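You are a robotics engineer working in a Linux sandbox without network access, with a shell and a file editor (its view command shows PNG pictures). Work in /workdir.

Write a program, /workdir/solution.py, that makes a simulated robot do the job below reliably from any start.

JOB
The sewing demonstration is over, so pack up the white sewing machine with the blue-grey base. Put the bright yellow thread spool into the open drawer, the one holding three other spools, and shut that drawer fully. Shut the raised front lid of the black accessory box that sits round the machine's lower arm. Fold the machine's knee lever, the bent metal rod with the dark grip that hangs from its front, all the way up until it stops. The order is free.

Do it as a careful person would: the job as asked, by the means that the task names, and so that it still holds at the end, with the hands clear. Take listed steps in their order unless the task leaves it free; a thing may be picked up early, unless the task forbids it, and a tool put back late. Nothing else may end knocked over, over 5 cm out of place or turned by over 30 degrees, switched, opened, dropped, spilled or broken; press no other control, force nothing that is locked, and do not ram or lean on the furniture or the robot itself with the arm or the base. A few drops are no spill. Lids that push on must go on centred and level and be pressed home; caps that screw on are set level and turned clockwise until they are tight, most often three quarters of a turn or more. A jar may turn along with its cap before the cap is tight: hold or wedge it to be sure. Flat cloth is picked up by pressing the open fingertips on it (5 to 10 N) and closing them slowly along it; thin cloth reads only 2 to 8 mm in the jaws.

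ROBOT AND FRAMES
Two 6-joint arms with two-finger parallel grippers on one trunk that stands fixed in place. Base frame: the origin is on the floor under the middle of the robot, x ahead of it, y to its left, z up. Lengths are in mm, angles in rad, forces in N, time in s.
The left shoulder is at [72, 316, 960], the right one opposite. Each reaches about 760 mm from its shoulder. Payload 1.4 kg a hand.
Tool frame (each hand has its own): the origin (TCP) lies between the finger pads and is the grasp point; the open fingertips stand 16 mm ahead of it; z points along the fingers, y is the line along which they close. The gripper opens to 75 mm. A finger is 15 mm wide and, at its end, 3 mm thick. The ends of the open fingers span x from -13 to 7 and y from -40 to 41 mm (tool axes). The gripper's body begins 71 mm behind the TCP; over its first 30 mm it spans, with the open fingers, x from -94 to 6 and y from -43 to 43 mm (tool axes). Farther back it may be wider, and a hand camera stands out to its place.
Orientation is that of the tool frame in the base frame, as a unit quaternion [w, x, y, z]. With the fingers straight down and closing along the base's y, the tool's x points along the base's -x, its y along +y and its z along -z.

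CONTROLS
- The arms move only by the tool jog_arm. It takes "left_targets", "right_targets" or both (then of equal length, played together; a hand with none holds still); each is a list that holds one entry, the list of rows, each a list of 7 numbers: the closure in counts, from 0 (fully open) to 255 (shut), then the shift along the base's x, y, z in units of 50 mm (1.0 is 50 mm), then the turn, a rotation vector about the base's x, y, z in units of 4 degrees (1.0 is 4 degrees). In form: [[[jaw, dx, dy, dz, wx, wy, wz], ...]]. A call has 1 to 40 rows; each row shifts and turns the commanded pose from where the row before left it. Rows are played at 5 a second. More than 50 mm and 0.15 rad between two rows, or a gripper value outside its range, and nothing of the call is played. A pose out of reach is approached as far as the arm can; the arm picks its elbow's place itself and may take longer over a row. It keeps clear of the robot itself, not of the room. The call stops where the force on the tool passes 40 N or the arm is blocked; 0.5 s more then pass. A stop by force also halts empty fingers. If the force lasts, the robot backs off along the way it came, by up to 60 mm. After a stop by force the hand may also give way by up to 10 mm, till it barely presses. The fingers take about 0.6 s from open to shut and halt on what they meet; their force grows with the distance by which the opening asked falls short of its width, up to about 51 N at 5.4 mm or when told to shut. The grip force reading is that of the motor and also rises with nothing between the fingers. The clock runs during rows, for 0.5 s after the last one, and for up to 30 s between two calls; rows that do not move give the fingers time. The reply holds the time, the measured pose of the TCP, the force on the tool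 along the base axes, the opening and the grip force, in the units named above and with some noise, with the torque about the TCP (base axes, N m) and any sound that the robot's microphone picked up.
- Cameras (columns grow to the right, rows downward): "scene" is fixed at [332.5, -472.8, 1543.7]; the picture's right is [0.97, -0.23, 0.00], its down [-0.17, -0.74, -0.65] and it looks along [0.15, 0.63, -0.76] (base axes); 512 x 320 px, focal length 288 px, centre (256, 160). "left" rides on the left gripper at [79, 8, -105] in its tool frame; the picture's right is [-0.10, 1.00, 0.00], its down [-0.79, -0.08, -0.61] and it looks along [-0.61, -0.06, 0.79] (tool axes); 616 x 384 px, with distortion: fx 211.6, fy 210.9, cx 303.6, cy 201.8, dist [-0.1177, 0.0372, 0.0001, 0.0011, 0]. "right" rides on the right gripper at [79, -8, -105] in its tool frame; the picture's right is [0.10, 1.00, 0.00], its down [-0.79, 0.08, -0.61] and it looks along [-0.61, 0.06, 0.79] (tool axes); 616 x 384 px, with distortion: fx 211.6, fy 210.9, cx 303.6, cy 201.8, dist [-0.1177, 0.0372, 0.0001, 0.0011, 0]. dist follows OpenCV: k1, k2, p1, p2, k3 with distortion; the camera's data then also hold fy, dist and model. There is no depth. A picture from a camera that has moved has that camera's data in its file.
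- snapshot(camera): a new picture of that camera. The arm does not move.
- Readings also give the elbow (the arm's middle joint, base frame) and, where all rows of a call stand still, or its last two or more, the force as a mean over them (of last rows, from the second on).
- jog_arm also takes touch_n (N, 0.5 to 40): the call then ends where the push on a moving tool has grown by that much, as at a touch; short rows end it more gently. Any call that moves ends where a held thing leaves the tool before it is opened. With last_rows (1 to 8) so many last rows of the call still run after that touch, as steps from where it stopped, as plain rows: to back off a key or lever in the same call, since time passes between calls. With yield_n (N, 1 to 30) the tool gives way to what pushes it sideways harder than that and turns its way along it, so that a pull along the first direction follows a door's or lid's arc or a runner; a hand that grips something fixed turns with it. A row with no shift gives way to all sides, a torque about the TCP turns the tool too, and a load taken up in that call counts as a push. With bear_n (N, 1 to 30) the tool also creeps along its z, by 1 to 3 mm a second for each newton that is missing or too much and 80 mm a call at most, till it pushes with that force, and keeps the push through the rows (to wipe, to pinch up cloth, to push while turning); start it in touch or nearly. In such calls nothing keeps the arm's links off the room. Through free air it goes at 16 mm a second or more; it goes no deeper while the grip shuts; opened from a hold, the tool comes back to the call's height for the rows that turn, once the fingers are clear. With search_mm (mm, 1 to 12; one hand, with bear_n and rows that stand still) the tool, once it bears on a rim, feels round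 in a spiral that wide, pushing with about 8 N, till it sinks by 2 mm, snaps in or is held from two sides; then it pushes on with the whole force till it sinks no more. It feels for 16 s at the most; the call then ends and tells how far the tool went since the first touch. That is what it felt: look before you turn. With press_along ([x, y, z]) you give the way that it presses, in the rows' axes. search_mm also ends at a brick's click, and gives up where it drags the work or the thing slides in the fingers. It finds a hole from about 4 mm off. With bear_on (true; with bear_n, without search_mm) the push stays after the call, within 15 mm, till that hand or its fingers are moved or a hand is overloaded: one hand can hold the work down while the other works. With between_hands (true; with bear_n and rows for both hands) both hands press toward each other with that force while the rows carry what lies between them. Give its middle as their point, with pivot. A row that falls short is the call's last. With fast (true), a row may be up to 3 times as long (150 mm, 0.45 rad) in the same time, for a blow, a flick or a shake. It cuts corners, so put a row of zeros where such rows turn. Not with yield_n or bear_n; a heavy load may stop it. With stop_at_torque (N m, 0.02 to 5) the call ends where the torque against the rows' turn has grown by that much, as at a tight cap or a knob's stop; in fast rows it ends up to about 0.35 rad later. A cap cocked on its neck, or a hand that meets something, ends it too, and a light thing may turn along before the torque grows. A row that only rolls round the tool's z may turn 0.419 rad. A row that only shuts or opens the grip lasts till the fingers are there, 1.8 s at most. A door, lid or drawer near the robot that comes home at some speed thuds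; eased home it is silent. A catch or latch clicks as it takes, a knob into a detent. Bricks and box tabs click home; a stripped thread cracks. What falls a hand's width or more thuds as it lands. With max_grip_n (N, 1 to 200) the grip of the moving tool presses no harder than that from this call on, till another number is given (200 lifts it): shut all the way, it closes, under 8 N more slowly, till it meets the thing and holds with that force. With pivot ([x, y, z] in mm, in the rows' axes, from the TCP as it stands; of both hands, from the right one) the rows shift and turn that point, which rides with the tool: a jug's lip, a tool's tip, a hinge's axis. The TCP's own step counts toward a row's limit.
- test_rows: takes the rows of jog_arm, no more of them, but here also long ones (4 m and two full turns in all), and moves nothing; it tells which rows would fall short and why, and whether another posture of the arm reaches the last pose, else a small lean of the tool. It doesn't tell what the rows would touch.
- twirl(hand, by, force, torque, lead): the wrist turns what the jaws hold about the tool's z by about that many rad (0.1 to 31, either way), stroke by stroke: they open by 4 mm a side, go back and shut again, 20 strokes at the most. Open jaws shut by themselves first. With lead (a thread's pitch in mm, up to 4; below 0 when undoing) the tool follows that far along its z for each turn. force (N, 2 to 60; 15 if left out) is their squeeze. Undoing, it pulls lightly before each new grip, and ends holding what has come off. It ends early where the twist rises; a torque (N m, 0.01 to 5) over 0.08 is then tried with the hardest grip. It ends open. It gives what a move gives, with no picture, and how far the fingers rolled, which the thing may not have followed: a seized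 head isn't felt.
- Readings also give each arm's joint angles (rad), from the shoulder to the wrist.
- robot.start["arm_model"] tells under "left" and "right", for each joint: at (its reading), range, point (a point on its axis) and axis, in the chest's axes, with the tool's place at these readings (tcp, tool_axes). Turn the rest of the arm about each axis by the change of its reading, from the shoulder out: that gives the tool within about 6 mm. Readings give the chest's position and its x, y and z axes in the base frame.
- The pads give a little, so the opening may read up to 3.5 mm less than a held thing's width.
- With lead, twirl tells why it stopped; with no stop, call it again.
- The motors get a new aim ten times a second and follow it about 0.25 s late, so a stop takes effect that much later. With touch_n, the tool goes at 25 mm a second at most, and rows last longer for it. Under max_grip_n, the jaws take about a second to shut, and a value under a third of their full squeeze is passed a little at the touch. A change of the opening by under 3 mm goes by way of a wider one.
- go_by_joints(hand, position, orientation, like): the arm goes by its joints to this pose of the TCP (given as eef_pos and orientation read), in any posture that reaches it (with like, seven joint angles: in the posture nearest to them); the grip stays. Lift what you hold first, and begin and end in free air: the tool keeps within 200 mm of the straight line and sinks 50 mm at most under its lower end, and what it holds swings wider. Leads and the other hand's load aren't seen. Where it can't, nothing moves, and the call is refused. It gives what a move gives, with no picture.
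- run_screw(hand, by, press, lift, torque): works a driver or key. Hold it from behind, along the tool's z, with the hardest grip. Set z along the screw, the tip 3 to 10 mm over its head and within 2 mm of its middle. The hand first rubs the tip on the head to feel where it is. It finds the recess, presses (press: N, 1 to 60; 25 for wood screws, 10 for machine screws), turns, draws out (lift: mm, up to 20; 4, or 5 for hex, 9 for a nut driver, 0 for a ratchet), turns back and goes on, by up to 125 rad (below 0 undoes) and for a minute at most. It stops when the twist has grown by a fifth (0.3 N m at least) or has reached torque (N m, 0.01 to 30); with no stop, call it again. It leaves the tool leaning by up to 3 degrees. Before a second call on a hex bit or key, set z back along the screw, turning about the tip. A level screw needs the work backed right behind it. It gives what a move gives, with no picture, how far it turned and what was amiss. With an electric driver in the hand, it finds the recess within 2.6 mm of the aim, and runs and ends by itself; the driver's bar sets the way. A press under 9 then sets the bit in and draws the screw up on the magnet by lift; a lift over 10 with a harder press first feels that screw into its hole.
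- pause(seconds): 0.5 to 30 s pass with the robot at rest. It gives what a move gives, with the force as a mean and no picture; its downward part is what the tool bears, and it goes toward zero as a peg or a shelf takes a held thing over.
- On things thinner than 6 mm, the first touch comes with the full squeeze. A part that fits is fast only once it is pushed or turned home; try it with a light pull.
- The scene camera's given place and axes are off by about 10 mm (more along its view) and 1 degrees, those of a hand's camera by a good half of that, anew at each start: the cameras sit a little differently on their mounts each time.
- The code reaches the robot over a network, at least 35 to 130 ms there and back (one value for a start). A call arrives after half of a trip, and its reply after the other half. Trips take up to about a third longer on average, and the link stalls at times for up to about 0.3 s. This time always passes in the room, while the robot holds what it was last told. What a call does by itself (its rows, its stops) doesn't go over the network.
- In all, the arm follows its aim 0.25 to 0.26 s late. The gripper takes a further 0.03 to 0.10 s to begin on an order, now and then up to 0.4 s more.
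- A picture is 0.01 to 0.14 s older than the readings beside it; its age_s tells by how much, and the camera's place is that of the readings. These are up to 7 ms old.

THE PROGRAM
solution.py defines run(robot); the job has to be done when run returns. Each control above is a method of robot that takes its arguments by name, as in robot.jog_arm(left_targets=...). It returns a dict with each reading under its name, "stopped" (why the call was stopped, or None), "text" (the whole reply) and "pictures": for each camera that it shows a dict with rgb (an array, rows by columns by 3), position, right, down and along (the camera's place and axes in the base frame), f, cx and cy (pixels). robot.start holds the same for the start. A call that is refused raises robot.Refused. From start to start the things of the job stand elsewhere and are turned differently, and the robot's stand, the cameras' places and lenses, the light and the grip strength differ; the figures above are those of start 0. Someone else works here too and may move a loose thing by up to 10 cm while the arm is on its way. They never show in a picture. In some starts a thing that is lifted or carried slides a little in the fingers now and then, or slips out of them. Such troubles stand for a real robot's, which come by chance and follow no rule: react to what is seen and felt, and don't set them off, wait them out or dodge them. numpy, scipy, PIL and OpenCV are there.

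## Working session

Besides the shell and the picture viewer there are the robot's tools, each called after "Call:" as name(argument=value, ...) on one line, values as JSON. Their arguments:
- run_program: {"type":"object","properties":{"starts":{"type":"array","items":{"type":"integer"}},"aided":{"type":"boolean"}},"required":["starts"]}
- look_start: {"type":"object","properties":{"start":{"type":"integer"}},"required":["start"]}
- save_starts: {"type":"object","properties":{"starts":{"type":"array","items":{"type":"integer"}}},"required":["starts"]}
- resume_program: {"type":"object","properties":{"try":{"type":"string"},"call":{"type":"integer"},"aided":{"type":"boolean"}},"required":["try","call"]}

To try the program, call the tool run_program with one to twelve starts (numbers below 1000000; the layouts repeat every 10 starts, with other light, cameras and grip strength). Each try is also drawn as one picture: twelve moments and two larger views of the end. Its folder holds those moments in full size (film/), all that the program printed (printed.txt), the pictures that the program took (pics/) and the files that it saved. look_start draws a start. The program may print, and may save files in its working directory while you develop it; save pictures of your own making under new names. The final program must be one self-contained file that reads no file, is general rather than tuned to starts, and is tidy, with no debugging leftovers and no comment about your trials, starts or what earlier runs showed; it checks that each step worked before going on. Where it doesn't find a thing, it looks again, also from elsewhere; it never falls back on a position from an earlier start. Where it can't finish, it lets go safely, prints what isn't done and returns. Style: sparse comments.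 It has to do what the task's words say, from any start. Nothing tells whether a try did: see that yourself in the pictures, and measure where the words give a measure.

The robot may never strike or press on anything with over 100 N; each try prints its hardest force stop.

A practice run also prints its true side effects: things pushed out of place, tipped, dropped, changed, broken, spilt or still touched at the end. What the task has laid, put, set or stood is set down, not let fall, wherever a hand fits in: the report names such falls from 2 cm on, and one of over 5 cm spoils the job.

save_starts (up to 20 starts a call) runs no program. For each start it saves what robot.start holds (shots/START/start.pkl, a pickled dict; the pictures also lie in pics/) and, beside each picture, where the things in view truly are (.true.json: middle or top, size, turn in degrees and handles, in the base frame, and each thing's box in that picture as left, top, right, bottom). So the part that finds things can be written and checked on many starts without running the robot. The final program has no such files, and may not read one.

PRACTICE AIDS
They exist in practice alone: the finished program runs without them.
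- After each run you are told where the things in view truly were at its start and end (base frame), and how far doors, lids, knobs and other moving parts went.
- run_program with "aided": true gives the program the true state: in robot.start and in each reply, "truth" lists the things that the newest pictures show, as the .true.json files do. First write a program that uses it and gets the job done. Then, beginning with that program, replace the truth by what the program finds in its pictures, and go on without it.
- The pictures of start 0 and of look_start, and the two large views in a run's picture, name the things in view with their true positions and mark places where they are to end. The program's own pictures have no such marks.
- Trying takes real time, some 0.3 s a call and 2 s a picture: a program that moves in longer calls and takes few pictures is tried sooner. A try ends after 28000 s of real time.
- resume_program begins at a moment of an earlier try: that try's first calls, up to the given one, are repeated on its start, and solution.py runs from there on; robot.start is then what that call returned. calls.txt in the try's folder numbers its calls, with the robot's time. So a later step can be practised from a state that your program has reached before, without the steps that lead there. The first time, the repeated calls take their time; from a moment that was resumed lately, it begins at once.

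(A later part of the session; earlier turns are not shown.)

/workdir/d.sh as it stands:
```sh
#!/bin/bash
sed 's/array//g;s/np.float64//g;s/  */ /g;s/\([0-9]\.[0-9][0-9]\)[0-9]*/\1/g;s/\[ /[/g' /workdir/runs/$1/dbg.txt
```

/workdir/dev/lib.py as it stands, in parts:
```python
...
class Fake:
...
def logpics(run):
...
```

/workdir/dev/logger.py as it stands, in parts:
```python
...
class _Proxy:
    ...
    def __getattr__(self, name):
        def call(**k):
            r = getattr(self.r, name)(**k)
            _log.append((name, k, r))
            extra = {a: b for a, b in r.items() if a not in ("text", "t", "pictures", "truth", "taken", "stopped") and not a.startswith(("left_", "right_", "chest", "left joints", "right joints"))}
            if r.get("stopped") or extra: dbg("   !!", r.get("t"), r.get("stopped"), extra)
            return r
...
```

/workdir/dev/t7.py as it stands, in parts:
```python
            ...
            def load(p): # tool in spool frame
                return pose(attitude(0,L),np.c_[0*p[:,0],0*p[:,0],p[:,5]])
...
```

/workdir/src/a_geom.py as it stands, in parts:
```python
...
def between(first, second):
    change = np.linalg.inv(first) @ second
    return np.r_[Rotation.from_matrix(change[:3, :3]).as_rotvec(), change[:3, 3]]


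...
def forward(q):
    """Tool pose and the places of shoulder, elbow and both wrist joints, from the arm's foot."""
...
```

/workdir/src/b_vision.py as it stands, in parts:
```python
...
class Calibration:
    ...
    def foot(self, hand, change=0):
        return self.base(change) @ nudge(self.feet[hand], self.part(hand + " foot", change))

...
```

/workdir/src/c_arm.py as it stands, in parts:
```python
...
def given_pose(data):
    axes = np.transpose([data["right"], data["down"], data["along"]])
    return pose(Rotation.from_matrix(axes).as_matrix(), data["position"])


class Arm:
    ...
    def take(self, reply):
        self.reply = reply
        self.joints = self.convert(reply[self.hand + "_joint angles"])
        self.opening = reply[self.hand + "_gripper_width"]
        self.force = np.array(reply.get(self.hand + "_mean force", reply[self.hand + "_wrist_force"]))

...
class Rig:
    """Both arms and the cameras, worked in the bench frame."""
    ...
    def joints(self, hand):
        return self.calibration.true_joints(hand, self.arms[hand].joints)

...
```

```bash
cd /workdir && for r in 008_start5 008_start2 008_start4; do echo == $r; cat runs/$r/printed.txt | head; ./d.sh $r | grep -v "look\|press" | cut -c1-230; done
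```

```text
== 008_start5
3 STEP putting the spool into the drawer
3 setting left [-82. 28.5 -27. 81.8 -25. 0. ] -95.00 tilt 53.40
3 setting right [-75.2 3.8 0.5 29.3 0.6 -0.1] 2.89 tilt 2.68
7 found [33.1 230. 832.9] [0. 0. 1.]
7 grasp left [-24.2 68.9 0. ] 7.80
7 grasp right [23.7 77.9 0. ] 6.90
15 grasp right [23.9 76.6 0. ] 7.03
17 sight [34.6 232.1 833. ] [0. 0. 1.] 0.38
22 sight [37.1 231.6 836. ] [0. 0. 1.] 0.92
28 sight [42.7 233. 838.6] [0. 0. 1.] 1.55
36 hold [-3.1 -5. 4. ] 32.8 19.36 4.38 SLID
36 setting right [-79.1 -120. 43.8 76.3 -1.8 0. ] -7.28 tilt 5.49
36 setting right [21. -60.7 -34.2 51.5 4.9 -0.1] 3.40 tilt 19.94
38 hold [38.7 3.6 -0.4] 32.8 58.77 30.98 SLID
38 setting right [21. -72.6 -37.3 95. -0.6 -0. ] 7.54 tilt 14.84
44 lower [3.6 -57.4 842.3] [1.2 -2.1 4.4] [-2.2 -0.7 0.5]
46 lower [3.6 -57.4 829.3] [-0.8 0.3 -0.3] [-1.8 -0.2 1.2]
50 left at [20.2 -72.3 835.3] (([19.6, -69.2, 835.4]), ([0., 0., 1.]))
50 grasp left [-41.9 92.1 8. ] -362.16
50 grasp right [1.2 49.2 1.7] 9.25
50 grasp right [0.7 49. 0. ] 9.79
50 FAILED no free way for the right arm
52 setting left [-81.1 28.9 -44.2 77.7 -20.4 0. ] -95.00 tilt 48.25
52 setting right [-73.9 -47.3 0.6 30.2 0.6 -0.2] 4.41 tilt 1.85
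52 grasp left [-41.8 92.2 8. ] -362.16
52 grasp right [-0. 49. 0.] 9.79
53 grasp right [0.5 49.1 0. ] 9.78
55 sight [18.4 -71.7 833.1] [0. 0. 1.] 0.24
61 sight [18.3 -69.5 833.3] [0. 0. 1.] 0.08
67 sight [17.8 -70.4 833.5] [0. 0. 1.] 0.53
74 hold [2.1 0.1 1.1] 30.8 4.78 1.57 
74 setting right [-67.7 -50.4 -2. 34.4 -1. -0.1] -0.57 tilt 14.72
74 setting right [21. -74. -1.5 49.1 -0.1 -0.1] 9.99 tilt 0.08
76 hold [-2.6 0.8 -0.7] 30.8 4.05 0.91 
81 lower [20.2 -73.9 856.4] [-0.1 -0.4 -7.4] [-1.9 -0.3 1. ]
86 lower [20.2 -73.9 843.4] [2.4 -1.9 3.1] [9. 0.6 0.3]
90 left at [23.5 -75.9 835.2] (([23.2, -72.9, 833. ]), ([0., 0., 1.]))
90 grasp left [-41.9 92.1 8. ] -377.48
90 grasp right [7.3 50.2 0. ] 9.61
90 grasp right [4.3 49.9 0. ] 9.66
92 sight [24. -72.5 832.6] [0. 0. 1.] 0.20
97 sight [23.4 -71.2 833. ] [0. 0. 1.] 0.45
103 sight [22.9 -72.9 833.3] [0. 0. 1.] 0.59
110 hold [1.7 -5.8 -3.1] 31.3 7.36 11.16 SLID
110 setting right [-70. -101.4 -22.3 32.7 -11.5 -0.3] -3.79 tilt 20.05
112 hold [-2. 0.1 -0.1] 31.3 14.42 0.70 
117 lower [-128.9 -100.9 863.9] [1.9 -0.8 1.4] [0. 0.9 1.3]
123 lower [-109.4 -100.9 798.9] [0.8 -0.3 1.7] [-1.7 0.6 -1.6]
128 lower [-89.9 -100.9 733.9] [1.2 0.6 -0.5] [4.5 0. -0.7]
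134 !! 207.0 stopped in row 2 (right hand): the force on the tool passed its limit at 40 N (the readings are from after the stop); the commanded pose is now the measured one {'stops so far': '1, the hardest at 40 N', 'stopped in r
134 lower [-70.4 -100.9 680.9] [-22. 0.7 33.5] [-0.9 -0.1 1.6]
135 !! 209.4 stopped in row 10 (right hand): the force on the tool passed its limit at 40 N (the readings are from after the stop); the commanded pose is now the measured one {'stops so far': '2, the hardest at 40 N', 'stopped in 
135 FAILED the right arm was stopped: stopped in row 10 (right hand): the force on the tool passed its limit at 40 N (the readings are from after the stop); the commanded pose is now the measured one
136 !! 211.6 None {'stops so far': '2, the hardest at 40 N'}
137 !! 216.1 None {'stops so far': '2, the hardest at 40 N'}
137 setting left [-77.8 28.5 -39.5 81.4 -4.6 -0. ] -95.00 tilt 49.52
137 setting right [-73.7 -49.9 0.4 30.3 0.3 -0.1] 4.39 tilt 1.72
137 setting right [-68. -66.2 -0.4 31. -0.1 -0.2] -2.09 tilt 20.20
137 setting right [21. -71.4 6.3 51.2 0.3 -0.1] 9.99 tilt 0.01
138 !! 222.1 None {'stops so far': '2, the hardest at 40 N'}
139 !! 226.8 None {'stops so far': '2, the hardest at 40 N'}
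140 hold [-0.4 -0.1 0.1] 31.4 5.60 0.19 
141 !! 228.4 None {'stops so far': '2, the hardest at 40 N'}
142 !! 229.3 None {'stops so far': '2, the hardest at 40 N'}
143 !! 230.7 None {'stops so far': '2, the hardest at 40 N'}
144 !! 231.8 None {'stops so far': '2, the hardest at 40 N'}
145 !! 232.8 None {'stops so far': '2, the hardest at 40 N'}
145 lower [18.8 -71.9 850. ] [-0.1 1.6 -0.8] [5.5 -0.1 -0.2]
146 !! 234.5 None {'stops so far': '2, the hardest at 40 N'}
147 !! 235.5 None {'stops so far': '2, the hardest at 40 N'}
148 !! 236.4 None {'stops so far': '2, the hardest at 40 N'}
149 !! 237.6 None {'stops so far': '2, the hardest at 40 N'}
150 !! 238.5 None {'stops so far': '2, the hardest at 40 N'}
150 lower [18.8 -71.9 837. ] [0.5 -1.2 2.7] [-12.1 0.4 -0.1]
151 !! 240.5 None {'stops so far': '2, the hardest at 40 N'}
152 !! 243.0 None {'stops so far': '2, the hardest at 40 N'}
153 !! 245.0 None {'stops so far': '2, the hardest at 40 N'}
154 left at [21.5 -72.7 834.7] (([22. , -70.7, 833.2]), ([0., 0., 1.]))
154 grasp left [-41.7 92. 8. ] -368.05
154 grasp right [3.4 49.4 0. ] 9.72
155 !! 247.5 None {'stops so far': '2, the hardest at 40 N'}
155 grasp right [2.8 49.4 0. ] 9.72
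156 !! 249.3 None {'stops so far': '2, the hardest at 40 N'}
157 sight [22.9 -69.1 832.7] [0. 0. 1.] 0.43
158 !! 251.6 None {'stops so far': '2, the hardest at 40 N'}
159 !! 252.5 None {'stops so far': '2, the hardest at 40 N'}
160 !! 253.7 None {'stops so far': '2, the hardest at 40 N'}
161 !! 255.1 None {'stops so far': '2, the hardest at 40 N'}
162 !! 256.2 None {'stops so far': '2, the hardest at 40 N'}
163 sight [22.2 -69.6 833. ] [0. 0. 1.] 0.09
164 !! 258.5 None {'stops so far': '2, the hardest at 40 N'}
165 !! 259.4 None {'stops so far': '2, the hardest at 40 N'}
166 !! 260.6 None {'stops so far': '2, the hardest at 40 N'}
167 !! 261.5 None {'stops so far': '2, the hardest at 40 N'}
168 !! 262.5 None {'stops so far': '2, the hardest at 40 N'}
169 sight [22.1 -70.7 833.1] [0. 0. 1.] 0.30
170 !! 264.0 None {'stops so far': '2, the hardest at 40 N'}
171 !! 264.9 None {'stops so far': '2, the hardest at 40 N'}
172 !! 266.1 None {'stops so far': '2, the hardest at 40 N'}
173 !! 267.4 None {'stops so far': '2, the hardest at 40 N'}
174 !! 268.6 None {'stops so far': '2, the hardest at 40 N'}
175 !! 272.3 None {'stops so far': '2, the hardest at 40 N'}
176 !! 274.3 None {'stops so far': '2, the hardest at 40 N'}
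177 hold [2.1 0.7 0.6] 30.3 0.98 2.11 
177 setting right [-70.5 -81.2 0. 35.2 0.1 -0.1] 0.72 tilt 14.41
178 !! 280.9 None {'stops so far': '2, the hardest at 40 N'}
179 hold [1.6 0.8 0.3] 30.3 1.62 1.85 
180 !! 282.4 None {'stops so far': '2, the hardest at 40 N'}
181 !! 283.5 None {'stops so far': '2, the hardest at 40 N'}
182 !! 284.5 None {'stops so far': '2, the hardest at 40 N'}
182 lower [-83.5 -81.2 871. ] [-0.3 -0.2 0.2] [6.4 0.4 0.8]
184 !! 287.6 None {'stops so far': '2, the hardest at 40 N'}
185 !! 288.6 None {'stops so far': '2, the hardest at 40 N'}
186 !! 289.5 None {'stops so far': '2, the hardest at 40 N'}
187 !! 290.5 None {'stops so far': '2, the hardest at 40 N'}
188 !! 291.4 None {'stops so far': '2, the hardest at 40 N'}
188 lower [-78.1 -81.2 806. ] [0.5 0.8 -0.4] [0. -0.1 0.5]
190 !! 294.2 None {'stops so far': '2, the hardest at 40 N'}
191 !! 295.4 None {'stops so far': '2, the hardest at 40 N'}
192 !! 296.3 None {'stops so far': '2, the hardest at 40 N'}
193 !! 297.2 None {'stops so far': '2, the hardest at 40 N'}
194 !! 298.2 None {'stops so far': '2, the hardest at 40 N'}
194 lower [-72.6 -81.2 741. ] [-0.4 0.2 -1.2] [3.2 0.3 -0.8]
196 !! 301.1 None {'stops so far': '2, the hardest at 40 N'}
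197 !! 302.2 None {'stops so far': '2, the hardest at 40 N'}
198 !! 303.6 None {'stops so far': '2, the hardest at 40 N'}
199 !! 304.5 None {'stops so far': '2, the hardest at 40 N'}
200 !! 305.5 None {'stops so far': '2, the hardest at 40 N'}
200 lower [-67.2 -81.2 688. ] [-3.6 -0.4 -1.8] [-3. 0.4 -0.4]
201 !! 307.0 None {'stops so far': '2, the hardest at 40 N'}
202 !! 308.0 None {'stops so far': '2, the hardest at 40 N'}
203 !! 308.9 None {'stops so far': '2, the hardest at 40 N'}
204 !! 310.1 None {'stops so far': '2, the hardest at 40 N'}
205 !! 311.2 None {'stops so far': '2, the hardest at 40 N'}
205 lower [-67.2 -81.2 675. ] [0.9 -0.4 -0.1] [-0.3 0.1 2.5]
206 !! 313.1 None {'stops so far': '2, the hardest at 40 N'}
207 !! 320.3 None {'stops so far': '2, the hardest at 40 N'}
208 !! 322.3 None {'stops so far': '2, the hardest at 40 N'}
209 left at [-69.6 -81.6 661.4] (([-55.2, -77.7, 658.9]), ([-0., -0., -1.]))
209 STEP setting the spool down
209 STEP shutting the drawer
209 hand right {'left': (([120. , 685. , -32.8, 79.5]), (-128.02)), 'right': (([103.1, 674.1, -0. , 75.2]), (19.57))}
210 !! 329.4 None {'stops so far': '2, the hardest at 40 N'}
212 !! 335.1 None {'stops so far': '2, the hardest at 40 N'}
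213 !! 337.5 None {'heard': 'thud', 'stops so far': '2, the hardest at 40 N'}
214 !! 338.8 None {'stops so far': '2, the hardest at 40 N'}
215 !! 340.0 stopped in row 4 (right hand): the force on the tool passed its limit at 40 N (the readings are from after the stop); the commanded pose is now the measured one {'stops so far': '3, the hardest at 40 N', 'stopped in r
215 drawer gap -0.23
216 !! 343.1 None {'stops so far': '3, the hardest at 40 N'}
216 STEP shutting the lid
216 hand right {'left': (([-35.4, 80. ]), (-529.11)), 'right': (([0. , 72.7]), (19.11))}
217 !! 344.2 None {'stops so far': '3, the hardest at 40 N'}
218 !! 348.1 None {'stops so far': '3, the hardest at 40 N'}
220 lid tones 47 [5. 20.8 40.1]
221 !! 350.4 None {'stops so far': '3, the hardest at 40 N'}
222 !! 351.3 None {'stops so far': '3, the hardest at 40 N'}
223 !! 356.9 None {'stops so far': '3, the hardest at 40 N'}
224 !! 358.2 None {'stops so far': '3, the hardest at 40 N'}
225 !! 359.6 None {'stops so far': '3, the hardest at 40 N'}
226 !! 360.9 None {'heard': 'thud', 'stops so far': '3, the hardest at 40 N'}
227 !! 362.3 None {'stops so far': '3, the hardest at 40 N'}
228 !! 363.6 None {'stops so far': '3, the hardest at 40 N'}
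228 lid gap -0.99
229 !! 365.6 None {'stops so far': '3, the hardest at 40 N'}
230 !! 367.7 None {'stops so far': '3, the hardest at 40 N'}
231 lid tones 66 [76.7 152.4 199.2]
231 STEP folding the knee lever
231 hand right {'left': (([0.5, -55.4, -33.7, 90.4, 30. ]), (-656.36)), 'right': (([1. , -64.4, -0. , 82.2, 9.9]), (14.80))}
232 !! 372.9 None {'stops so far': '3, the hardest at 40 N'}
233 lever angle 0.25 0.27 0.11
234 !! 379.0 None {'stops so far': '3, the hardest at 40 N'}
235 !! 381.2 None {'stops so far': '3, the hardest at 40 N'}
236 !! 382.1 None {'stops so far': '3, the hardest at 40 N'}
237 !! 383.3 None {'stops so far': '3, the hardest at 40 N'}
238 !! 384.2 None {'stops so far': '3, the hardest at 40 N'}
239 !! 388.4 None {'stops so far': '3, the hardest at 40 N'}
239 rod 20.2
240 !! 392.5 None {'stops so far': '3, the hardest at 40 N'}
241 !! 396.5 None {'stops so far': '3, the hardest at 40 N'}
242 !! 400.2 None {'stops so far': '3, the hardest at 40 N'}
243 !! 404.4 None {'stops so far': '3, the hardest at 40 N'}
244 !! 405.9 None {'stops so far': '3, the hardest at 40 N'}
245 !! 407.5 None {'stops so far': '3, the hardest at 40 N'}
246 !! 409.0 None {'stops so far': '3, the hardest at 40 N'}
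247 !! 410.6 None {'stops so far': '3, the hardest at 40 N'}
248 !! 412.1 None {'stops so far': '3, the hardest at 40 N'}
249 !! 413.7 None {'stops so far': '3, the hardest at 40 N'}
250 !! 415.2 None {'stops so far': '3, the hardest at 40 N'}
251 !! 416.8 None {'stops so far': '3, the hardest at 40 N'}
252 !! 418.3 None {'stops so far': '3, the hardest at 40 N'}
253 !! 420.2 None {'stops so far': '3, the hardest at 40 N'}
254 !! 422.4 None {'stops so far': '3, the hardest at 40 N'}
255 !! 425.8 None {'stops so far': '3, the hardest at 40 N'}
256 lever angle 80.0 0.33 0.13
256 STEP drawing the hands clear
257 !! 429.6 None {'stops so far': '3, the hardest at 40 N'}
257 cpu 49.86
== 008_start2
3 STEP putting the spool into the drawer
3 setting left [-74.6 -36.1 -6.5 29.1 -5.5 -0.2] 3.14 tilt 4.03
3 setting right [-74.3 -67.6 -0. 30.6 1.1 -0.1] 3.73 tilt 1.50
7 found [29.6 140.7 833.5] [0. 0. 1.]
7 grasp left [-16.5 37.4 0. ] 10.90
7 grasp right [38.5 89.1 8. ] -48.44
15 grasp left [-14.2 43.8 0. ] 10.29
17 FAILED the spool is not where it was
19 setting left [-73.5 20. 3.7 29.4 2.7 -0.2] 2.69 tilt 2.97
19 setting right [-74. -76.4 0.1 30.2 0. -0.1] 4.58 tilt 1.77
22 found [29.2 140.9 833.5] [0. 0. 1.]
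22 grasp left [-13.6 43.7 0. ] 10.31
22 grasp right [37.7 89.5 8. ] -81.19
22 grasp left [-13.7 43.5 0. ] 10.32
24 FAILED the spool is not where it was
26 setting left [-74.8 19.4 3.7 29.1 2.5 -0.2] 3.12 tilt 3.14
26 setting right [-74.1 -77.6 -0.2 30.3 -0.1 -0.1] 4.49 tilt 1.71
29 found [29.4 140.9 833.6] [0. 0. 1.]
29 grasp left [-14.2 43.6 0. ] 10.31
29 grasp right [37.8 89.5 8. ] -81.83
29 grasp left [-16.6 43.7 0. ] 10.28
31 sight [46.5 133.3 869.6] [0. 0. 1.] 54.85
31 grasp left [-40.3 55.6 0.1] 8.83
33 sight [49.9 136.5 868.6] [0. 0. 1.] 58.03
39 sight [45.7 136.3 868.8] [0. 0. 1.] 49.85
45 sight [49. 132.7 866.2] [0. 0. 1.] 51.71
53 hold [-3.6 -0.5 -2. ] 30.6 10.45 2.92 
53 setting left [-54.9 -49.5 -69.4 50.6 6.4 -0. ] -1.67 tilt 7.05
53 setting left [21. -90. -24.1 64.5 0.9 -0.2] 9.13 tilt 8.62
55 hold [-4.2 -1.6 -0.3] 30.9 14.58 3.20 
60 lower [17.7 -88.7 861.2] [6.4 -6.5 23.7] [0. 0.2 3.8]
65 lower [17.7 -88.7 848.2] [10.8 -7.1 35.7] [-4. 2. 5.5]
65 FAILED the hand is held up above the spool's place
67 setting left [-74.6 9.6 -8.4 29.3 -8.4 -0.2] 3.04 tilt 5.08
67 setting right [-82. 30. 1.8 94.8 -25. -0.3] -50.54 tilt 65.96
67 setting left [-51.4 -24. -65.8 49.7 9.8 -0.1] -1.20 tilt 9.68
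67 setting left [21. 230. 15.2 55.9 0.4 0. ] 9.99 tilt 0.03
69 hold [17.5 1.8 -2. ] 30.4 8.37 5.65 SLID
69 setting left [21. 230. 38.7 73.5 0.4 -0.2] 9.99 tilt 0.00
75 lower [21.9 230.4 860.3] [5.9 0.9 21.1] [-1.4 -0.1 5.8]
80 lower [21.9 230.4 847.3] [7.7 1.7 32.6] [-0.5 -0.2 8.3]
80 FAILED the hand is held up above the spool's place
82 setting left [-75.2 9.8 -9.7 29.6 -9.4 -0.1] 2.37 tilt 5.37
82 setting right [-73.9 -71.6 0. 30.2 0.1 -0.1] 4.60 tilt 1.80
82 setting left [-51.5 -21.5 -69.1 64.1 4.1 -0. ] -4.08 tilt 9.98
82 setting left [21. -90. -42.9 73.5 0.4 -0.1] 9.99 tilt 0.01
84 hold [-3.6 -2. -6.2] 30.4 80.05 8.08 SLID
84 setting left [21. -90. -17.2 70. 0.4 -0.2] 9.98 tilt 0.10
90 lower [27. -91.1 856.4] [4.8 -6.8 21.9] [-4. 0. 2.2]
95 lower [27. -91.1 843.4] [8.7 -5.5 27.5] [-5.7 1.8 5.5]
95 FAILED the hand is held up above the spool's place
97 setting left [-74.6 3.2 -8.9 29.3 -8.4 -0.3] 3.00 tilt 5.06
97 setting right [-74.6 -120. 50.4 86.7 -23.7 -0.3] -32.54 tilt 57.79
97 setting left [-56.9 -16.4 -65.9 61.6 2.1 0.1] -3.98 tilt 8.43
97 setting left [21. 230. 23.2 69.9 0.4 -0.2] 9.99 tilt 0.01
99 hold [-32.8 2.2 -20.8] 27.7 67.11 18.14 SLID
99 setting left [21. 230. 9. 43.2 -5.3 -0.2] 9.26 tilt 7.32
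105 lower [40.4 237.8 845.1] [-4.3 -1.5 -9.2] [-4.1 -0.2 0.6]
110 lower [40.4 237.8 832.1] [4.5 -0.7 7. ] [7. -0.3 0.5]
114 left at [25.4 229.3 840.6] (([7.2, 235.6, 837.8]), ([0., 0., 1.]))
114 grasp left [-2.1 35.5 0. ] 11.14
114 grasp right [42.2 92. 8. ] -206.37
115 grasp left [-3. 35.5 0. ] 11.14
117 sight [2. 238.5 835.4] [0. 0. 1.] 10.47
123 sight [1.1 239.9 834.5] [0. 0. 1.] 1.85
129 sight [0.1 239.5 832.8] [0. 0. 1.] 6.99
137 hold [-9.5 -5.4 6.9] 33.5 6.08 5.49 SLID
137 setting left [-67.3 6.1 -3.5 28.9 -4. -0.2] 4.56 tilt 3.64
139 hold [0.3 -1.1 1.4] 33.5 2.21 0.40 
142 lower [-105.9 6.7 870.3] [-0.2 0.7 0.1] [-1.7 0.6 -1.3]
147 lower [-96. 6.7 805.3] [-0.8 -0.6 -0.5] [-0.4 1.5 -1.4]
153 lower [-86.1 6.7 740.3] [1.8 -0.2 2. ] [-1.5 1. 0.2]
159 lower [-76.1 6.7 687.3] [3.6 -3.5 5. ] [8.5 -3.8 -4. ]
164 lower [-76.1 6.7 674.3] [2.2 -3.9 2.6] [-1.4 0.5 -0.7]
168 left at [-64.9 2. 661.7] (([-61.6, 8.8, 659.7]), ([0., 0., 1.]))
168 STEP setting the spool down
168 STEP shutting the drawer
168 hand left {'left': (([54.7, 672.8, -0.1, 75.5]), (20.89)), 'right': (([-99.7, 681. , 0.6, 75.9]), (19.94))}
172 !! 328.8 None {'heard': 'thud'}
176 drawer gap -2.16
177 STEP shutting the lid
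177 hand left {'left': (([-12.9, 75.5]), (15.50)), 'right': (([20.2, 80. ]), (-23.45))}
180 lid tones 45 [5.6 8.6 30.2]
188 !! 357.0 None {'heard': 'thud'}
190 lid gap 0.35
193 lid tones 66 [84. 129.3 207.1]
193 STEP folding the knee lever
193 hand left {'left': (([0.5, -68.8, -22.1, 84.2, 30. ]), (-1.97)), 'right': (([0.3, 35.3, 39.8, 92.4, 30. ]), (-8.70))}
193 FAILED neither hand gets there
195 hand right {'left': (([0.5, -62.7, -29.4, 81.8, 30. ]), (-1.54)), 'right': (([1. , -12.8, 0.1, 70.8, 30. ]), (14.39))}
206 lever angle 0.5 0.27 0.12
213 rod 18.7
226 lever angle 80.75 0.23 0.16
228 lever angle 81.0 0.21 0.18
230 lever angle 80.0 0.28 0.19
230 STEP drawing the hands clear
231 cpu 65.71
== 008_start4
3 STEP putting the spool into the drawer
3 setting left [-62.4 -54.3 -84.6 29. 8.8 -0.1] 7.15 tilt 5.34
3 setting right [-74.5 11. -6.5 29.4 -6.3 -0.2] 3.37 tilt 4.16
7 found [14.4 67.6 833.3] [0. 0. 1.]
7 grasp left [-5.2 30.9 0. ] 11.01
7 grasp right [2.4 42. 0.1] 10.41
15 grasp left [-5.1 30.8 0. ] 11.03
17 sight [14. 67.1 834.9] [0. 0. 1.] 11.10
23 sight [14.4 66.8 834.4] [0. 0. 1.] 7.78
28 sight [14.1 66.7 834.3] [0. 0. 1.] 3.10
36 hold [-1.3 3.4 -2.2] 30.3 9.33 2.80 
36 setting left [-58. -34.3 -78.9 29.2 14.6 -0.3] 8.34 tilt 6.92
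38 hold [-9.8 5.8 -0.1] 30.3 5.48 5.49 SLID
38 setting left [-69.4 4.3 -94.7 27. 5.2 -0.3] 6.82 tilt 6.23
43 lower [-120.7 2.6 874.8] [-0.8 0.4 0.4] [-1.4 0. -1.1]
49 lower [-103.9 2.6 809.8] [-0.2 4.8 -6.9] [3. -2.1 -1.9]
51 lower [-87.1 2.6 744.8] [0.7 -0.1 0.8] [-5.5 2.4 1.1]
57 lower [-70.3 2.6 691.8] [0.1 1.2 -1.9] [3.4 -2.2 -3. ]
60 lower [-70.3 2.6 678.8] [0.6 -0.2 0.2] [3.4 -3. 2.6]
64 left at [-68.8 4. 659.9] None
64 end 0.26 0.60
64 STEP setting the spool down
64 STEP shutting the drawer
64 hand right {'left': (([70.4, 679.5, -21.5, 80.9]), (15.60)), 'right': (([-86.5, 681. , -0.1, 75.5]), (20.25))}
80 drawer gap -0.47
81 STEP shutting the lid
81 hand left {'left': (([-2. , 58.1]), (19.74)), 'right': (([-0. , 67.7]), (19.36))}
85 lid tones 42 [7.5 10. 21.9]
92 !! 178.5 None {'heard': 'thud'}
94 lid gap 1.41
97 lid tones 66 [95.5 155.5 193.6]
97 STEP folding the knee lever
97 hand right {'left': (([0.2, -84. , -10.5, 83. , 30. ]), (10.95)), 'right': (([1. , -26.5, -0.1, 72. , 30. ]), (14.39))}
100 lever angle 0.5 0.31 0.11
104 rod 19.8
120 lever angle 80.5 0.33 0.12
120 STEP drawing the hands clear
121 cpu 26.34
```

```bash
cd /workdir && sed -i 's/"taken", "stopped")/"taken", "stopped", "stops so far")/' dev/logger.py && cat dev/show.py dev/lib.py; cd dev; python - <<'E'
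from lib import *
import pickle
for run in ['008_start2','008_start5']:
    st,log=pickle.load(open(f'../runs/{run}/log.pkl','rb'))
    n=0;k=0;o=[]
    for e in log:
        if e[0]!='note': n+=1
        elif e[1]=='pic': o.append(f"{k}:{n}{e[2]['name'][0]}({e[2]['share']:.2f})"); k+=1
    print(run,' '.join(o))
E
```

```text
exec(open('/workdir/dev/lib.py').read())
ims=[]
for a in sys.argv[2:]:
    if not a.lstrip('-').isdigit(): P=logpics('/workdir/runs/'+a); continue
    p=P[int(a)]; print(a,p.name,p.pose[:3,3],round(p.share,2))
    pts=[along(lever_points(p.d['room']['lever']),15)]
    if p.d['room']['spool'] is not None: pts.append(carry(p.d['room']['spool'],SPOOL))
    im=full(p,np.vstack(pts),float(sys.argv[1]))[::-1,::-1].copy() if p.name!='scene' else full(p,np.vstack(pts),float(sys.argv[1]))
    cv2.putText(im,a,(5,20),0,.7,(0,0,255),2); ims.append(im)
sheet(ims,min(len(ims),int(1700/616/float(sys.argv[1]))))
import glob,pickle,time,sys
sys.path.insert(0,'/workdir/dev')
import sfm
exec(''.join(open(f).read() for f in sorted(glob.glob('/workdir/src/?_*.py'))))
np.set_printoptions(precision=1,suppress=True,linewidth=170)
class Fake:
    def __init__(s,st): s.start=st
def truebench(i):
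    o,B=sfm.frame(sfm.shot_truth(i%10)); return pose(B,o)

def logpics(run):
    st,log=pickle.load(open(run+'/log.pkl','rb')); out=[]
    for e in log:
        if e[0]=='note' and e[1]=='pic':
            d=e[2]; p=Picture(d['name'],dict(st['pictures'][d['name']],rgb=d['rgb']),d['joints'],d['opening']); p.pose=d['pose']; p.d=d; p.share=d['share']
            if d['mount'] is not None:
                for part in finger_points(p.opening) + [body_points()]: p.cover(part,d['mount'])
            out.append(p)
    return out
def crop(p,pts,half=60,s=5,centre=None,col=(255,0,255)):
    uv=p.project(pts); c=np.int32(uv.mean(0) if centre is None else centre)-half
    im=cv2.warpAffine(p.rgb,np.array([[s,0,-s*c[0]],[0,s,-s*c[1]]],float),(2*half*s,2*half*s),flags=cv2.INTER_CUBIC).clip(0,255).astype(np.uint8)[...,::-1].copy()
    for u in (uv-c)*s: cv2.circle(im,tuple(int(round(x)) for x in np.clip(u,-99,9999)),1,col,-1)
    return im
def sheet(ims,cols,name='a'):
    ims=list(ims)+[ims[0]*0]*(-len(ims)%cols)
    cv2.imwrite(f'/workdir/v/{name}.png',np.vstack([np.hstack(ims[i:i+cols]) for i in range(0,len(ims),cols)]))
def truespool(i):
    t=[t for t in sfm.shot_truth(i) if t['name']=='thread spool'][0]
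    return carry(np.linalg.inv(truebench(i)),np.array([t.get('centre',t.get('middle'))]))[0]
def truerig(i):
    st=pickle.load(open(f'/workdir/shots/{i}/start.pkl','rb')); rig=Rig(Fake(st))
    mounts={h:a.mount for h,a in rig.arms.items()}; mounts['scene']=given_pose(st['pictures']['scene'])
    rig.calibration=Calibration(truebench(i),{h:a.foot for h,a in rig.arms.items()},mounts)
    for h,a in rig.arms.items(): a.joints=np.array([np.sign(a.foot[1,3])*.5,-0.35,1.75,1.3,np.pi/2,0])
    return rig
def full(p,pts=None,s=1.3,gamma=.75):
    im=cv2.warpAffine(255*(p.rgb/255)**gamma,np.array([[s,0,0],[0,s,0.]]),(int(616*s),int(384*s)),flags=cv2.INTER_CUBIC).clip(0,255).astype(np.uint8)[...,::-1].copy()
    room=Room(); vars(room).update(p.d['room']) if hasattr(p,'d') else 0
    m=room.marks(p.pose[:3,3]); m=m[p.shows(m[:,0],room.opaque())][:,0]
    for P,col in((m,(255,0,255)),(pts,(0,0,255))):
        if P is not None and len(P):
            for u in p.project(P)*s: cv2.circle(im,tuple(int(round(x)) for x in np.clip(u,-99,9999)),1,col,-1)
    return im
dbg=print
def refit(run):
    """Replay the calibration on a run's pictures with the present code."""
    st,log=pickle.load(open(run+'/log.pkl','rb')); rig=Rig(Fake(st)); rig.find_bench(Picture('scene',st['pictures']['scene'])); P=logpics(run); done=set()
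    for k,p in enumerate(P):
        if k<3: continue
        if p.name!='scene' and p.name not in done: done.add(p.name); rig.calibration.fit_fingers(P[k:k+4],rig.rng)
        room=Room(); vars(room).update(p.d['room']); p.room=room; p.d['before']=rig.calibration.camera(p)
        p.share=rig.calibration.fit_bench(p,room,rig.rng)
        if p.name!='scene': p.tool=p.pose@np.linalg.inv(rig.calibration.mount(p.name))
    return P
008_start2 0:1s(0.85) 1:1s(0.85) 2:1s(0.82) 3:7s(0.89) 4:15l(0.94) 5:15l(0.89) 6:15l(0.94) 7:15l(0.88) 8:17l(0.13) 9:22s(0.89) 10:24l(0.27) 11:29s(0.88) 12:31l(0.24) 13:33l(0.20) 14:39l(0.17) 15:45l(0.24) 16:53l(0.23) 17:55l(0.16) 18:69l(0.18) 19:84l(0.11) 20:99l(0.69) 21:114l(0.30) 22:117l(0.86) 23:123l(0.85) 24:129l(0.64) 25:137l(0.67) 26:139l(0.81) 27:143l(0.84) 28:148l(0.81) 29:154l(0.80) 30:168l(0.81) 31:170l(0.79) 32:179l(0.74) 33:180l(0.80) 34:193l(0.75) 35:204r(0.88) 36:204r(0.87) 37:204r(0.91) 38:204r(0.88) 39:206r(0.92) 40:226r(0.00) 41:228r(0.00) 42:230r(0.00)
008_start5 0:1s(0.77) 1:1s(0.77) 2:1s(0.76) 3:7s(0.92) 4:15r(0.84) 5:15r(0.92) 6:15r(0.90) 7:15r(0.82) 8:17r(0.71) 9:22r(0.00) 10:28r(0.00) 11:36r(0.00) 12:38r(0.90) 13:50r(0.00) 14:55r(0.82) 15:61r(0.77) 16:67r(0.92) 17:74r(0.78) 18:76r(0.79) 19:90r(0.76) 20:92r(0.74) 21:97r(0.82) 22:103r(0.90) 23:110r(0.86) 24:112r(0.76) 25:118r(0.79) 26:124r(0.78) 27:129r(0.67) 28:140r(0.80) 29:154r(0.73) 30:157r(0.77) 31:163r(0.78) 32:169r(0.90) 33:177r(0.77) 34:179r(0.74) 35:183r(0.77) 36:189r(0.71) 37:195r(0.73) 38:209r(0.86) 39:211r(0.81) 40:219r(0.78) 41:220r(0.79) 42:231r(0.69) 43:233r(0.97) 44:256r(0.00)
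```

```bash
cd /workdir/dev; python show.py 1.3 008_start2 7 8 10 14
```

```text
7 left [-226.7  112.9 1021.5] 0.88
8 left [-149.2  197.7  912.4] 0.13
10 left [-142.8  195.8  924.8] 0.27
14 left [-67.7 252.  893. ] 0.17
```

View /workdir/v/a.png

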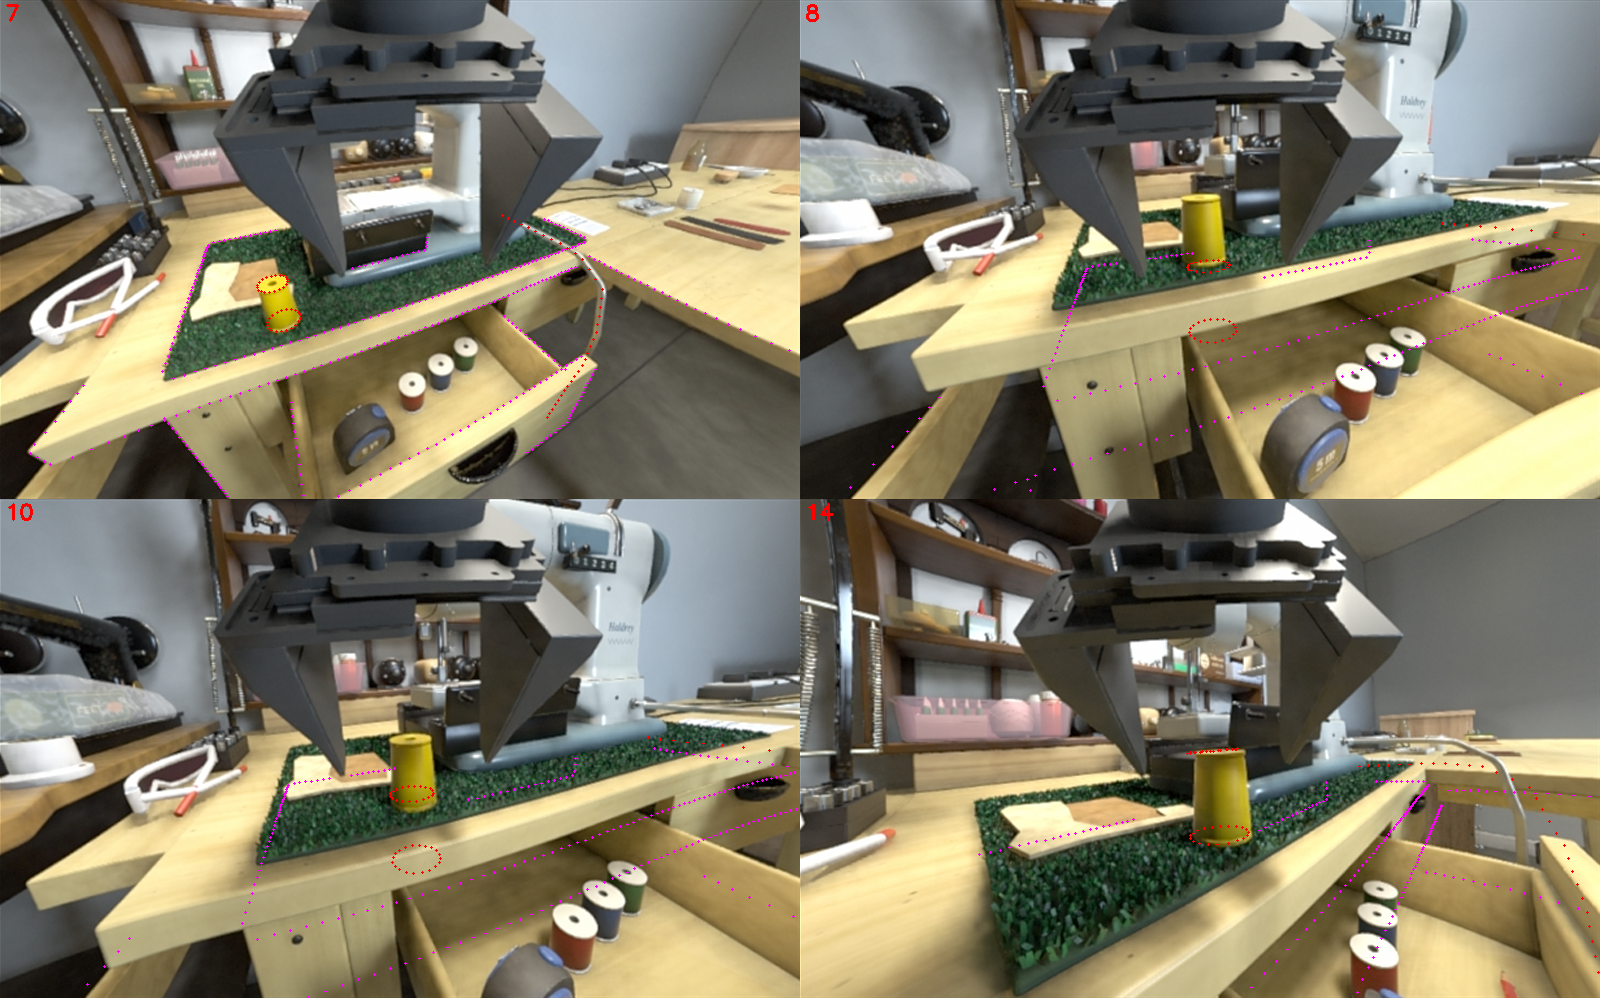

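```bash
cd /workdir/dev; ../d.sh 008_start2 | grep look | cut -c1-100 | head -32; cat > t14.py <<'E'
from lib import *
run='/workdir/runs/'+sys.argv[1]
st,log=pickle.load(open(run+'/log.pkl','rb')); P=logpics(run)
rig=Rig(Fake(st))
for k,p in enumerate(P):
    if p.name=='scene': continue
    t=forward(p.joints)[0]
    print(k,p.name,np.degrees(p.joints),'pitch',round(np.degrees(p.joints[1:4].sum()-np.pi)),round(p.share,2))
E
python t14.py 008_start2 | head -30
```

```text
1 look scene 0.85 moved [-0. 0.3 1.1] [-5.8 -16.5 24.8]
1 look scene 0.85 moved [-0.1 0.3 1. ] [-3.7 -15.8 23.8]
1 look scene 0.82 moved [0.1 0.1 0.9] [-5.2 -26.5 38.6]
7 look scene 0.89 moved [-0.1 -0. 0. ] [0.3 -2.1 0.7]
15 look left 0.94 moved [-4. 1.2 -1.1] [-9.1 -4.9 -20.1]
15 look left 0.89 moved [-1.4 0.7 0.2] [3.2 4.5 -2. ]
15 look left 0.94 moved [1.1 0.5 1.3] [5.3 -7.4 -3. ]
15 look left 0.88 moved [-4.7 0.3 -0.1] [0.5 15. -2.5]
17 look left 0.13 moved [-0. 0. 0.] [-0. 0. 0.]
22 look scene 0.89 moved [-0. -0. 0.] [0.5 -0.2 -0.3]
24 look left 0.27 moved [-0. 0. -0.] [0. 0. 0.]
29 look scene 0.88 moved [-0. -0. 0.] [0.3 -0.3 -0.1]
31 look left 0.24 moved [-0. 0. -0.] [0. 0. -0.]
33 look left 0.2 moved [-0. -0. 0.] [0. 0. 0.]
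39 look left 0.17 moved [-0. 0. -0.] [0. -0. 0.]
45 look left 0.24 moved [-0. -0. -0.] [0. 0. 0.]
53 look left 0.23 moved [0. -0. 0.] [0. 0. 0.]
55 look left 0.16 moved [-0. 0. 0.] [0. 0. -0.]
69 look left 0.18 moved [-0. 0. 0.] [0. -0. -0.]
84 look left 0.11 moved [0. -0. -0.] [0. 0. -0.]
99 look left 0.69 moved [4. -1. 2.7] [10.1 -19. -20.4]
114 look left 0.3 moved [0. 0. -0.] [0. 0. -0.]
117 look left 0.86 moved [0.2 0. -0.3] [1.7 -0.9 -1.6]
123 look left 0.85 moved [-0. -0. -0.] [-0.1 -1.1 0.1]
129 look left 0.64 moved [0.1 -0.1 -0. ] [-0.7 -1.7 -0.1]
137 look left 0.67 moved [-0. 0.1 -0.1] [0.4 -0.2 0.3]
139 look left 0.81 moved [-0.2 0.1 0. ] [-1.3 0.8 -2. ]
143 look left 0.84 moved [0.1 -0.3 0.1] [-1.7 -0.6 -1.4]
148 look left 0.81 moved [-0.1 0.2 -0.2] [1.6 0.6 0.2]
154 look left 0.8 moved [0.1 -0.1 0.1] [-0.7 -1.5 -0.7]
168 look left 0.81 moved [0.1 0.1 0. ] [1.4 0.3 -0.4]
170 look left 0.79 moved [-0. -0. 0.1] [-1.4 -0.9 2.2]
4 left [-21.5  16.7  80.2  54.2  94.5   8. ] pitch -29 0.94
5 left [-38.3  54.7  21.7  80.7  76.1  26.3] pitch -23 0.89
6 left [-27.9  14.  108.5  20.3  80.8 -47. ] pitch -37 0.94
7 left [-23.   61.4  22.9  78.   89.4  -2. ] pitch -18 0.88
8 left [-10.9  53.7  60.6  30.7  91.    3.1] pitch -35 0.13
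10 left [-11.   53.6  58.   31.6  90.7   3.1] pitch -37 0.27
12 left [-10.4  53.3  58.8  30.9  93.1   5.4] pitch -37 0.24
13 left [ -3.   53.6  58.6  24.7 118.7  24.1] pitch -43 0.2
14 left [ -4.6  63.7  45.7  27.7 117.3  22.8] pitch -43 0.17
15 left [ -6.4  74.7  27.2  34.4 116.   21.4] pitch -44 0.24
16 left [ -6.5  75.2  25.   37.4 116.   21.7] pitch -42 0.23
17 left [-31.1  78.6  27.8  14.9  82.5  -1.3] pitch -59 0.16
18 left [ -8.3  55.   68.4  10.3  70.3 -12.5] pitch -46 0.18
19 left [-27.5  74.8  43.6  -3.3 106.8   4.1] pitch -65 0.11
20 left [-10.7  54.6  81.  -16.2  57.3 -12.7] pitch -61 0.69
21 left [ -4.6  71.5  24.3  44.8  79.4 -14.7] pitch -39 0.3
22 left [-3.7 53.3 51.2 44.  88.4  0. ] pitch -31 0.86
23 left [-3.8 59.6 44.  43.5 88.   0.3] pitch -33 0.85
24 left [-3.6 69.  32.6 45.3 88.1  0.3] pitch -33 0.64
25 left [-3.7 71.6 24.  51.7 87.7  0. ] pitch -33 0.67
26 left [-29.6  61.8  39.2  55.4  76.3 -26.2] pitch -24 0.81
27 left [-29.3  62.9  35.8  57.3  76.3 -25.8] pitch -24 0.84
28 left [-28.6  67.3  42.1  46.3  76.6 -25.6] pitch -24 0.81
29 left [-28.2  76.4  38.6  40.3  76.7 -25.1] pitch -25 0.8
30 left [-29.1  68.7  18.3  68.9  76.4 -25.9] pitch -24 0.81
31 left [-39.7  73.8 120.8 -83.9  50.3 -10.9] pitch -69 0.79
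32 left [-27.2  57.4  78.2 -28.2  75.2  -3. ] pitch -73 0.74
33 left [-27.2  57.4  78.2 -28.2  75.2  -3. ] pitch -73 0.8
34 left [-27.4  51.1  80.6 -25.2  74.9  -3.6] pitch -73 0.75
35 right [28.1 30.2 60.6 59.9 88.6 -2.8] pitch -29 0.88
```

```bash
cd /workdir/dev; cat > t15.py <<'E'
from lib import *
for run in sys.argv[1:]:
  st,log=pickle.load(open('/workdir/runs/'+run+'/log.pkl','rb'))
  rig=Rig(Fake(st)); n=0
  for e in log:
    if e[0]=='note': continue
    n+=1
    if e[0]=='snapshot':
        h=e[1]['camera']
        if h=='scene': continue
        a=rig.arms[h]
        d=between(a.foot@forward(a.joints)[0]@a.mount,given_pose(e[2]['pictures'][h]))
        if n<18: print(list(e[2].keys())[:12], e[2]['pictures'][h].get('age_s'))
        if abs(np.degrees(d[:3])).max()>.2 or abs(d[3:]).max()>1: print(run,n,h,np.degrees(d[:3]),d[3:],np.degrees(a.joints))
    else:
        for a in rig.arms.values(): a.take(e[2])
E
python t15.py 008_start2 008_start5 008_start4 | cut -c1-200
```

```text
['stopped', 'text', 'taken', 'pictures'] 0.047
['stopped', 'text', 'taken', 'pictures'] 0.031
008_start2 11 left [-0.2  0.1  0.1] [ 1.1  0.2 -0.4] [-38.3  54.7  21.7  80.7  76.1  26.3]
['stopped', 'text', 'taken', 'pictures'] 0.053
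008_start2 13 left [-0.   0.1 -0. ] [ 0.6 -1.3 -0.5] [-27.9  14.  108.5  20.3  80.8 -47. ]
['stopped', 'text', 'taken', 'pictures'] 0.036
008_start2 15 left [-0.2  0.   0. ] [ 0.8 -0.4  0.1] [-23.   61.4  22.9  78.   89.4  -2. ]
['stopped', 'text', 'taken', 'pictures'] 0.035
008_start2 17 left [-0.1 -0.1  0. ] [ 0.  -1.1  0.2] [-10.9  53.7  60.6  30.7  91.    3.1]
008_start2 24 left [-0.1 -0.  -0. ] [ 0.  -1.2 -0.1] [-11.   53.6  58.   31.6  90.7   3.1]
008_start2 31 left [-0.1 -0.  -0.1] [ 0.5 -1.4 -0.3] [-10.4  53.3  58.8  30.9  93.1   5.4]
008_start2 33 left [-0.1 -0.1 -0.1] [ 0.4 -1.8 -0. ] [ -3.   53.6  58.6  24.7 118.7  24.1]
008_start2 39 left [-0.1 -0.   0. ] [ 0.7 -1.2  0. ] [ -4.6  63.7  45.7  27.7 117.3  22.8]
008_start2 45 left [-0.1  0.  -0. ] [ 1.  -1.3 -0.6] [ -6.4  74.7  27.2  34.4 116.   21.4]
008_start2 53 left [-0.1 -0.1 -0. ] [ 0.6 -1.4  0.2] [ -6.5  75.2  25.   37.4 116.   21.7]
008_start2 55 left [-0.1 -0.  -0. ] [ 0.5 -1.4 -0.5] [-31.1  78.6  27.8  14.9  82.5  -1.3]
008_start2 84 left [-0.1 -0.1 -0.1] [ 0.3 -1.3 -0.8] [-27.5  74.8  43.6  -3.3 106.8   4.1]
008_start2 114 left [-0.1 -0.1  0. ] [ 0.1 -1.  -0.7] [ -4.6  71.5  24.3  44.8  79.4 -14.7]
008_start2 117 left [-0.3  0.  -0. ] [0.1 0.1 0. ] [-3.7 53.3 51.2 44.  88.4  0. ]
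008_start2 154 left [-0.  0. -0.] [ 0.4 -1.4 -0.2] [-28.2  76.4  38.6  40.3  76.7 -25.1]
008_start2 168 left [-0.1  0.  -0. ] [ 0.6 -1.   0.1] [-29.1  68.7  18.3  68.9  76.4 -25.9]
008_start2 170 left [-0.  -0.1 -0.1] [-0.  -1.4 -1.7] [-39.7  73.8 120.8 -83.9  50.3 -10.9]
008_start2 179 left [-0.1  0.  -0. ] [ 0.6 -1.5 -1. ] [-27.2  57.4  78.2 -28.2  75.2  -3. ]
008_start2 180 left [-0.1  0.  -0. ] [ 0.6 -1.6 -1. ] [-27.2  57.4  78.2 -28.2  75.2  -3. ]
['stopped', 'text', 'taken', 'pictures'] 0.04
['stopped', 'text', 'taken', 'pictures'] 0.033
['stopped', 'text', 'taken', 'pictures'] 0.026
['stopped', 'text', 'taken', 'pictures'] 0.04
['stopped', 'text', 'taken', 'pictures'] 0.028
['stopped', 'text', 'taken', 'pictures'] 0.033
['stopped', 'text', 'taken', 'pictures'] 0.016
['stopped', 'text', 'taken', 'pictures'] 0.027
008_start4 13 left [-0.  -0.1  0.1] [-0.2 -1.1 -0.9] [ -51.3   35.3   75.2   61.7   55.6 -114.5]
['stopped', 'text', 'taken', 'pictures'] 0.019
008_start4 15 left [-0.1 -0.2  0.1] [-0.7 -0.3 -0.2] [-29.3  56.2  31.6  84.2  81.9 -48.8]
['stopped', 'text', 'taken', 'pictures'] 0.036
008_start4 17 left [-0.  -0.   0.1] [-1.  -0.6 -0.2] [-26.7  46.2  57.9  61.5  63.5 -65.4]
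008_start4 28 left [-0.  -0.   0.2] [-0.  -1.   0.2] [-22.9  51.4  61.5  50.3  64.3 -61.4]
008_start4 44 left [ 0.  -0.1  0.1] [ 1.1 -0.4  0.2] [-34.5  48.   61.7  42.   98.3  17.4]
008_start4 64 left [-0.  -0.1  0.1] [ 1.1 -0.5  0.1] [-34.4  48.   55.9  48.6  98.2  17.2]
008_start4 97 left [-0.1 -0.1  0.1] [-0.6 -1.2 -0.4] [-36.1  68.1  21.5  71.2  34.4 -72. ]
```

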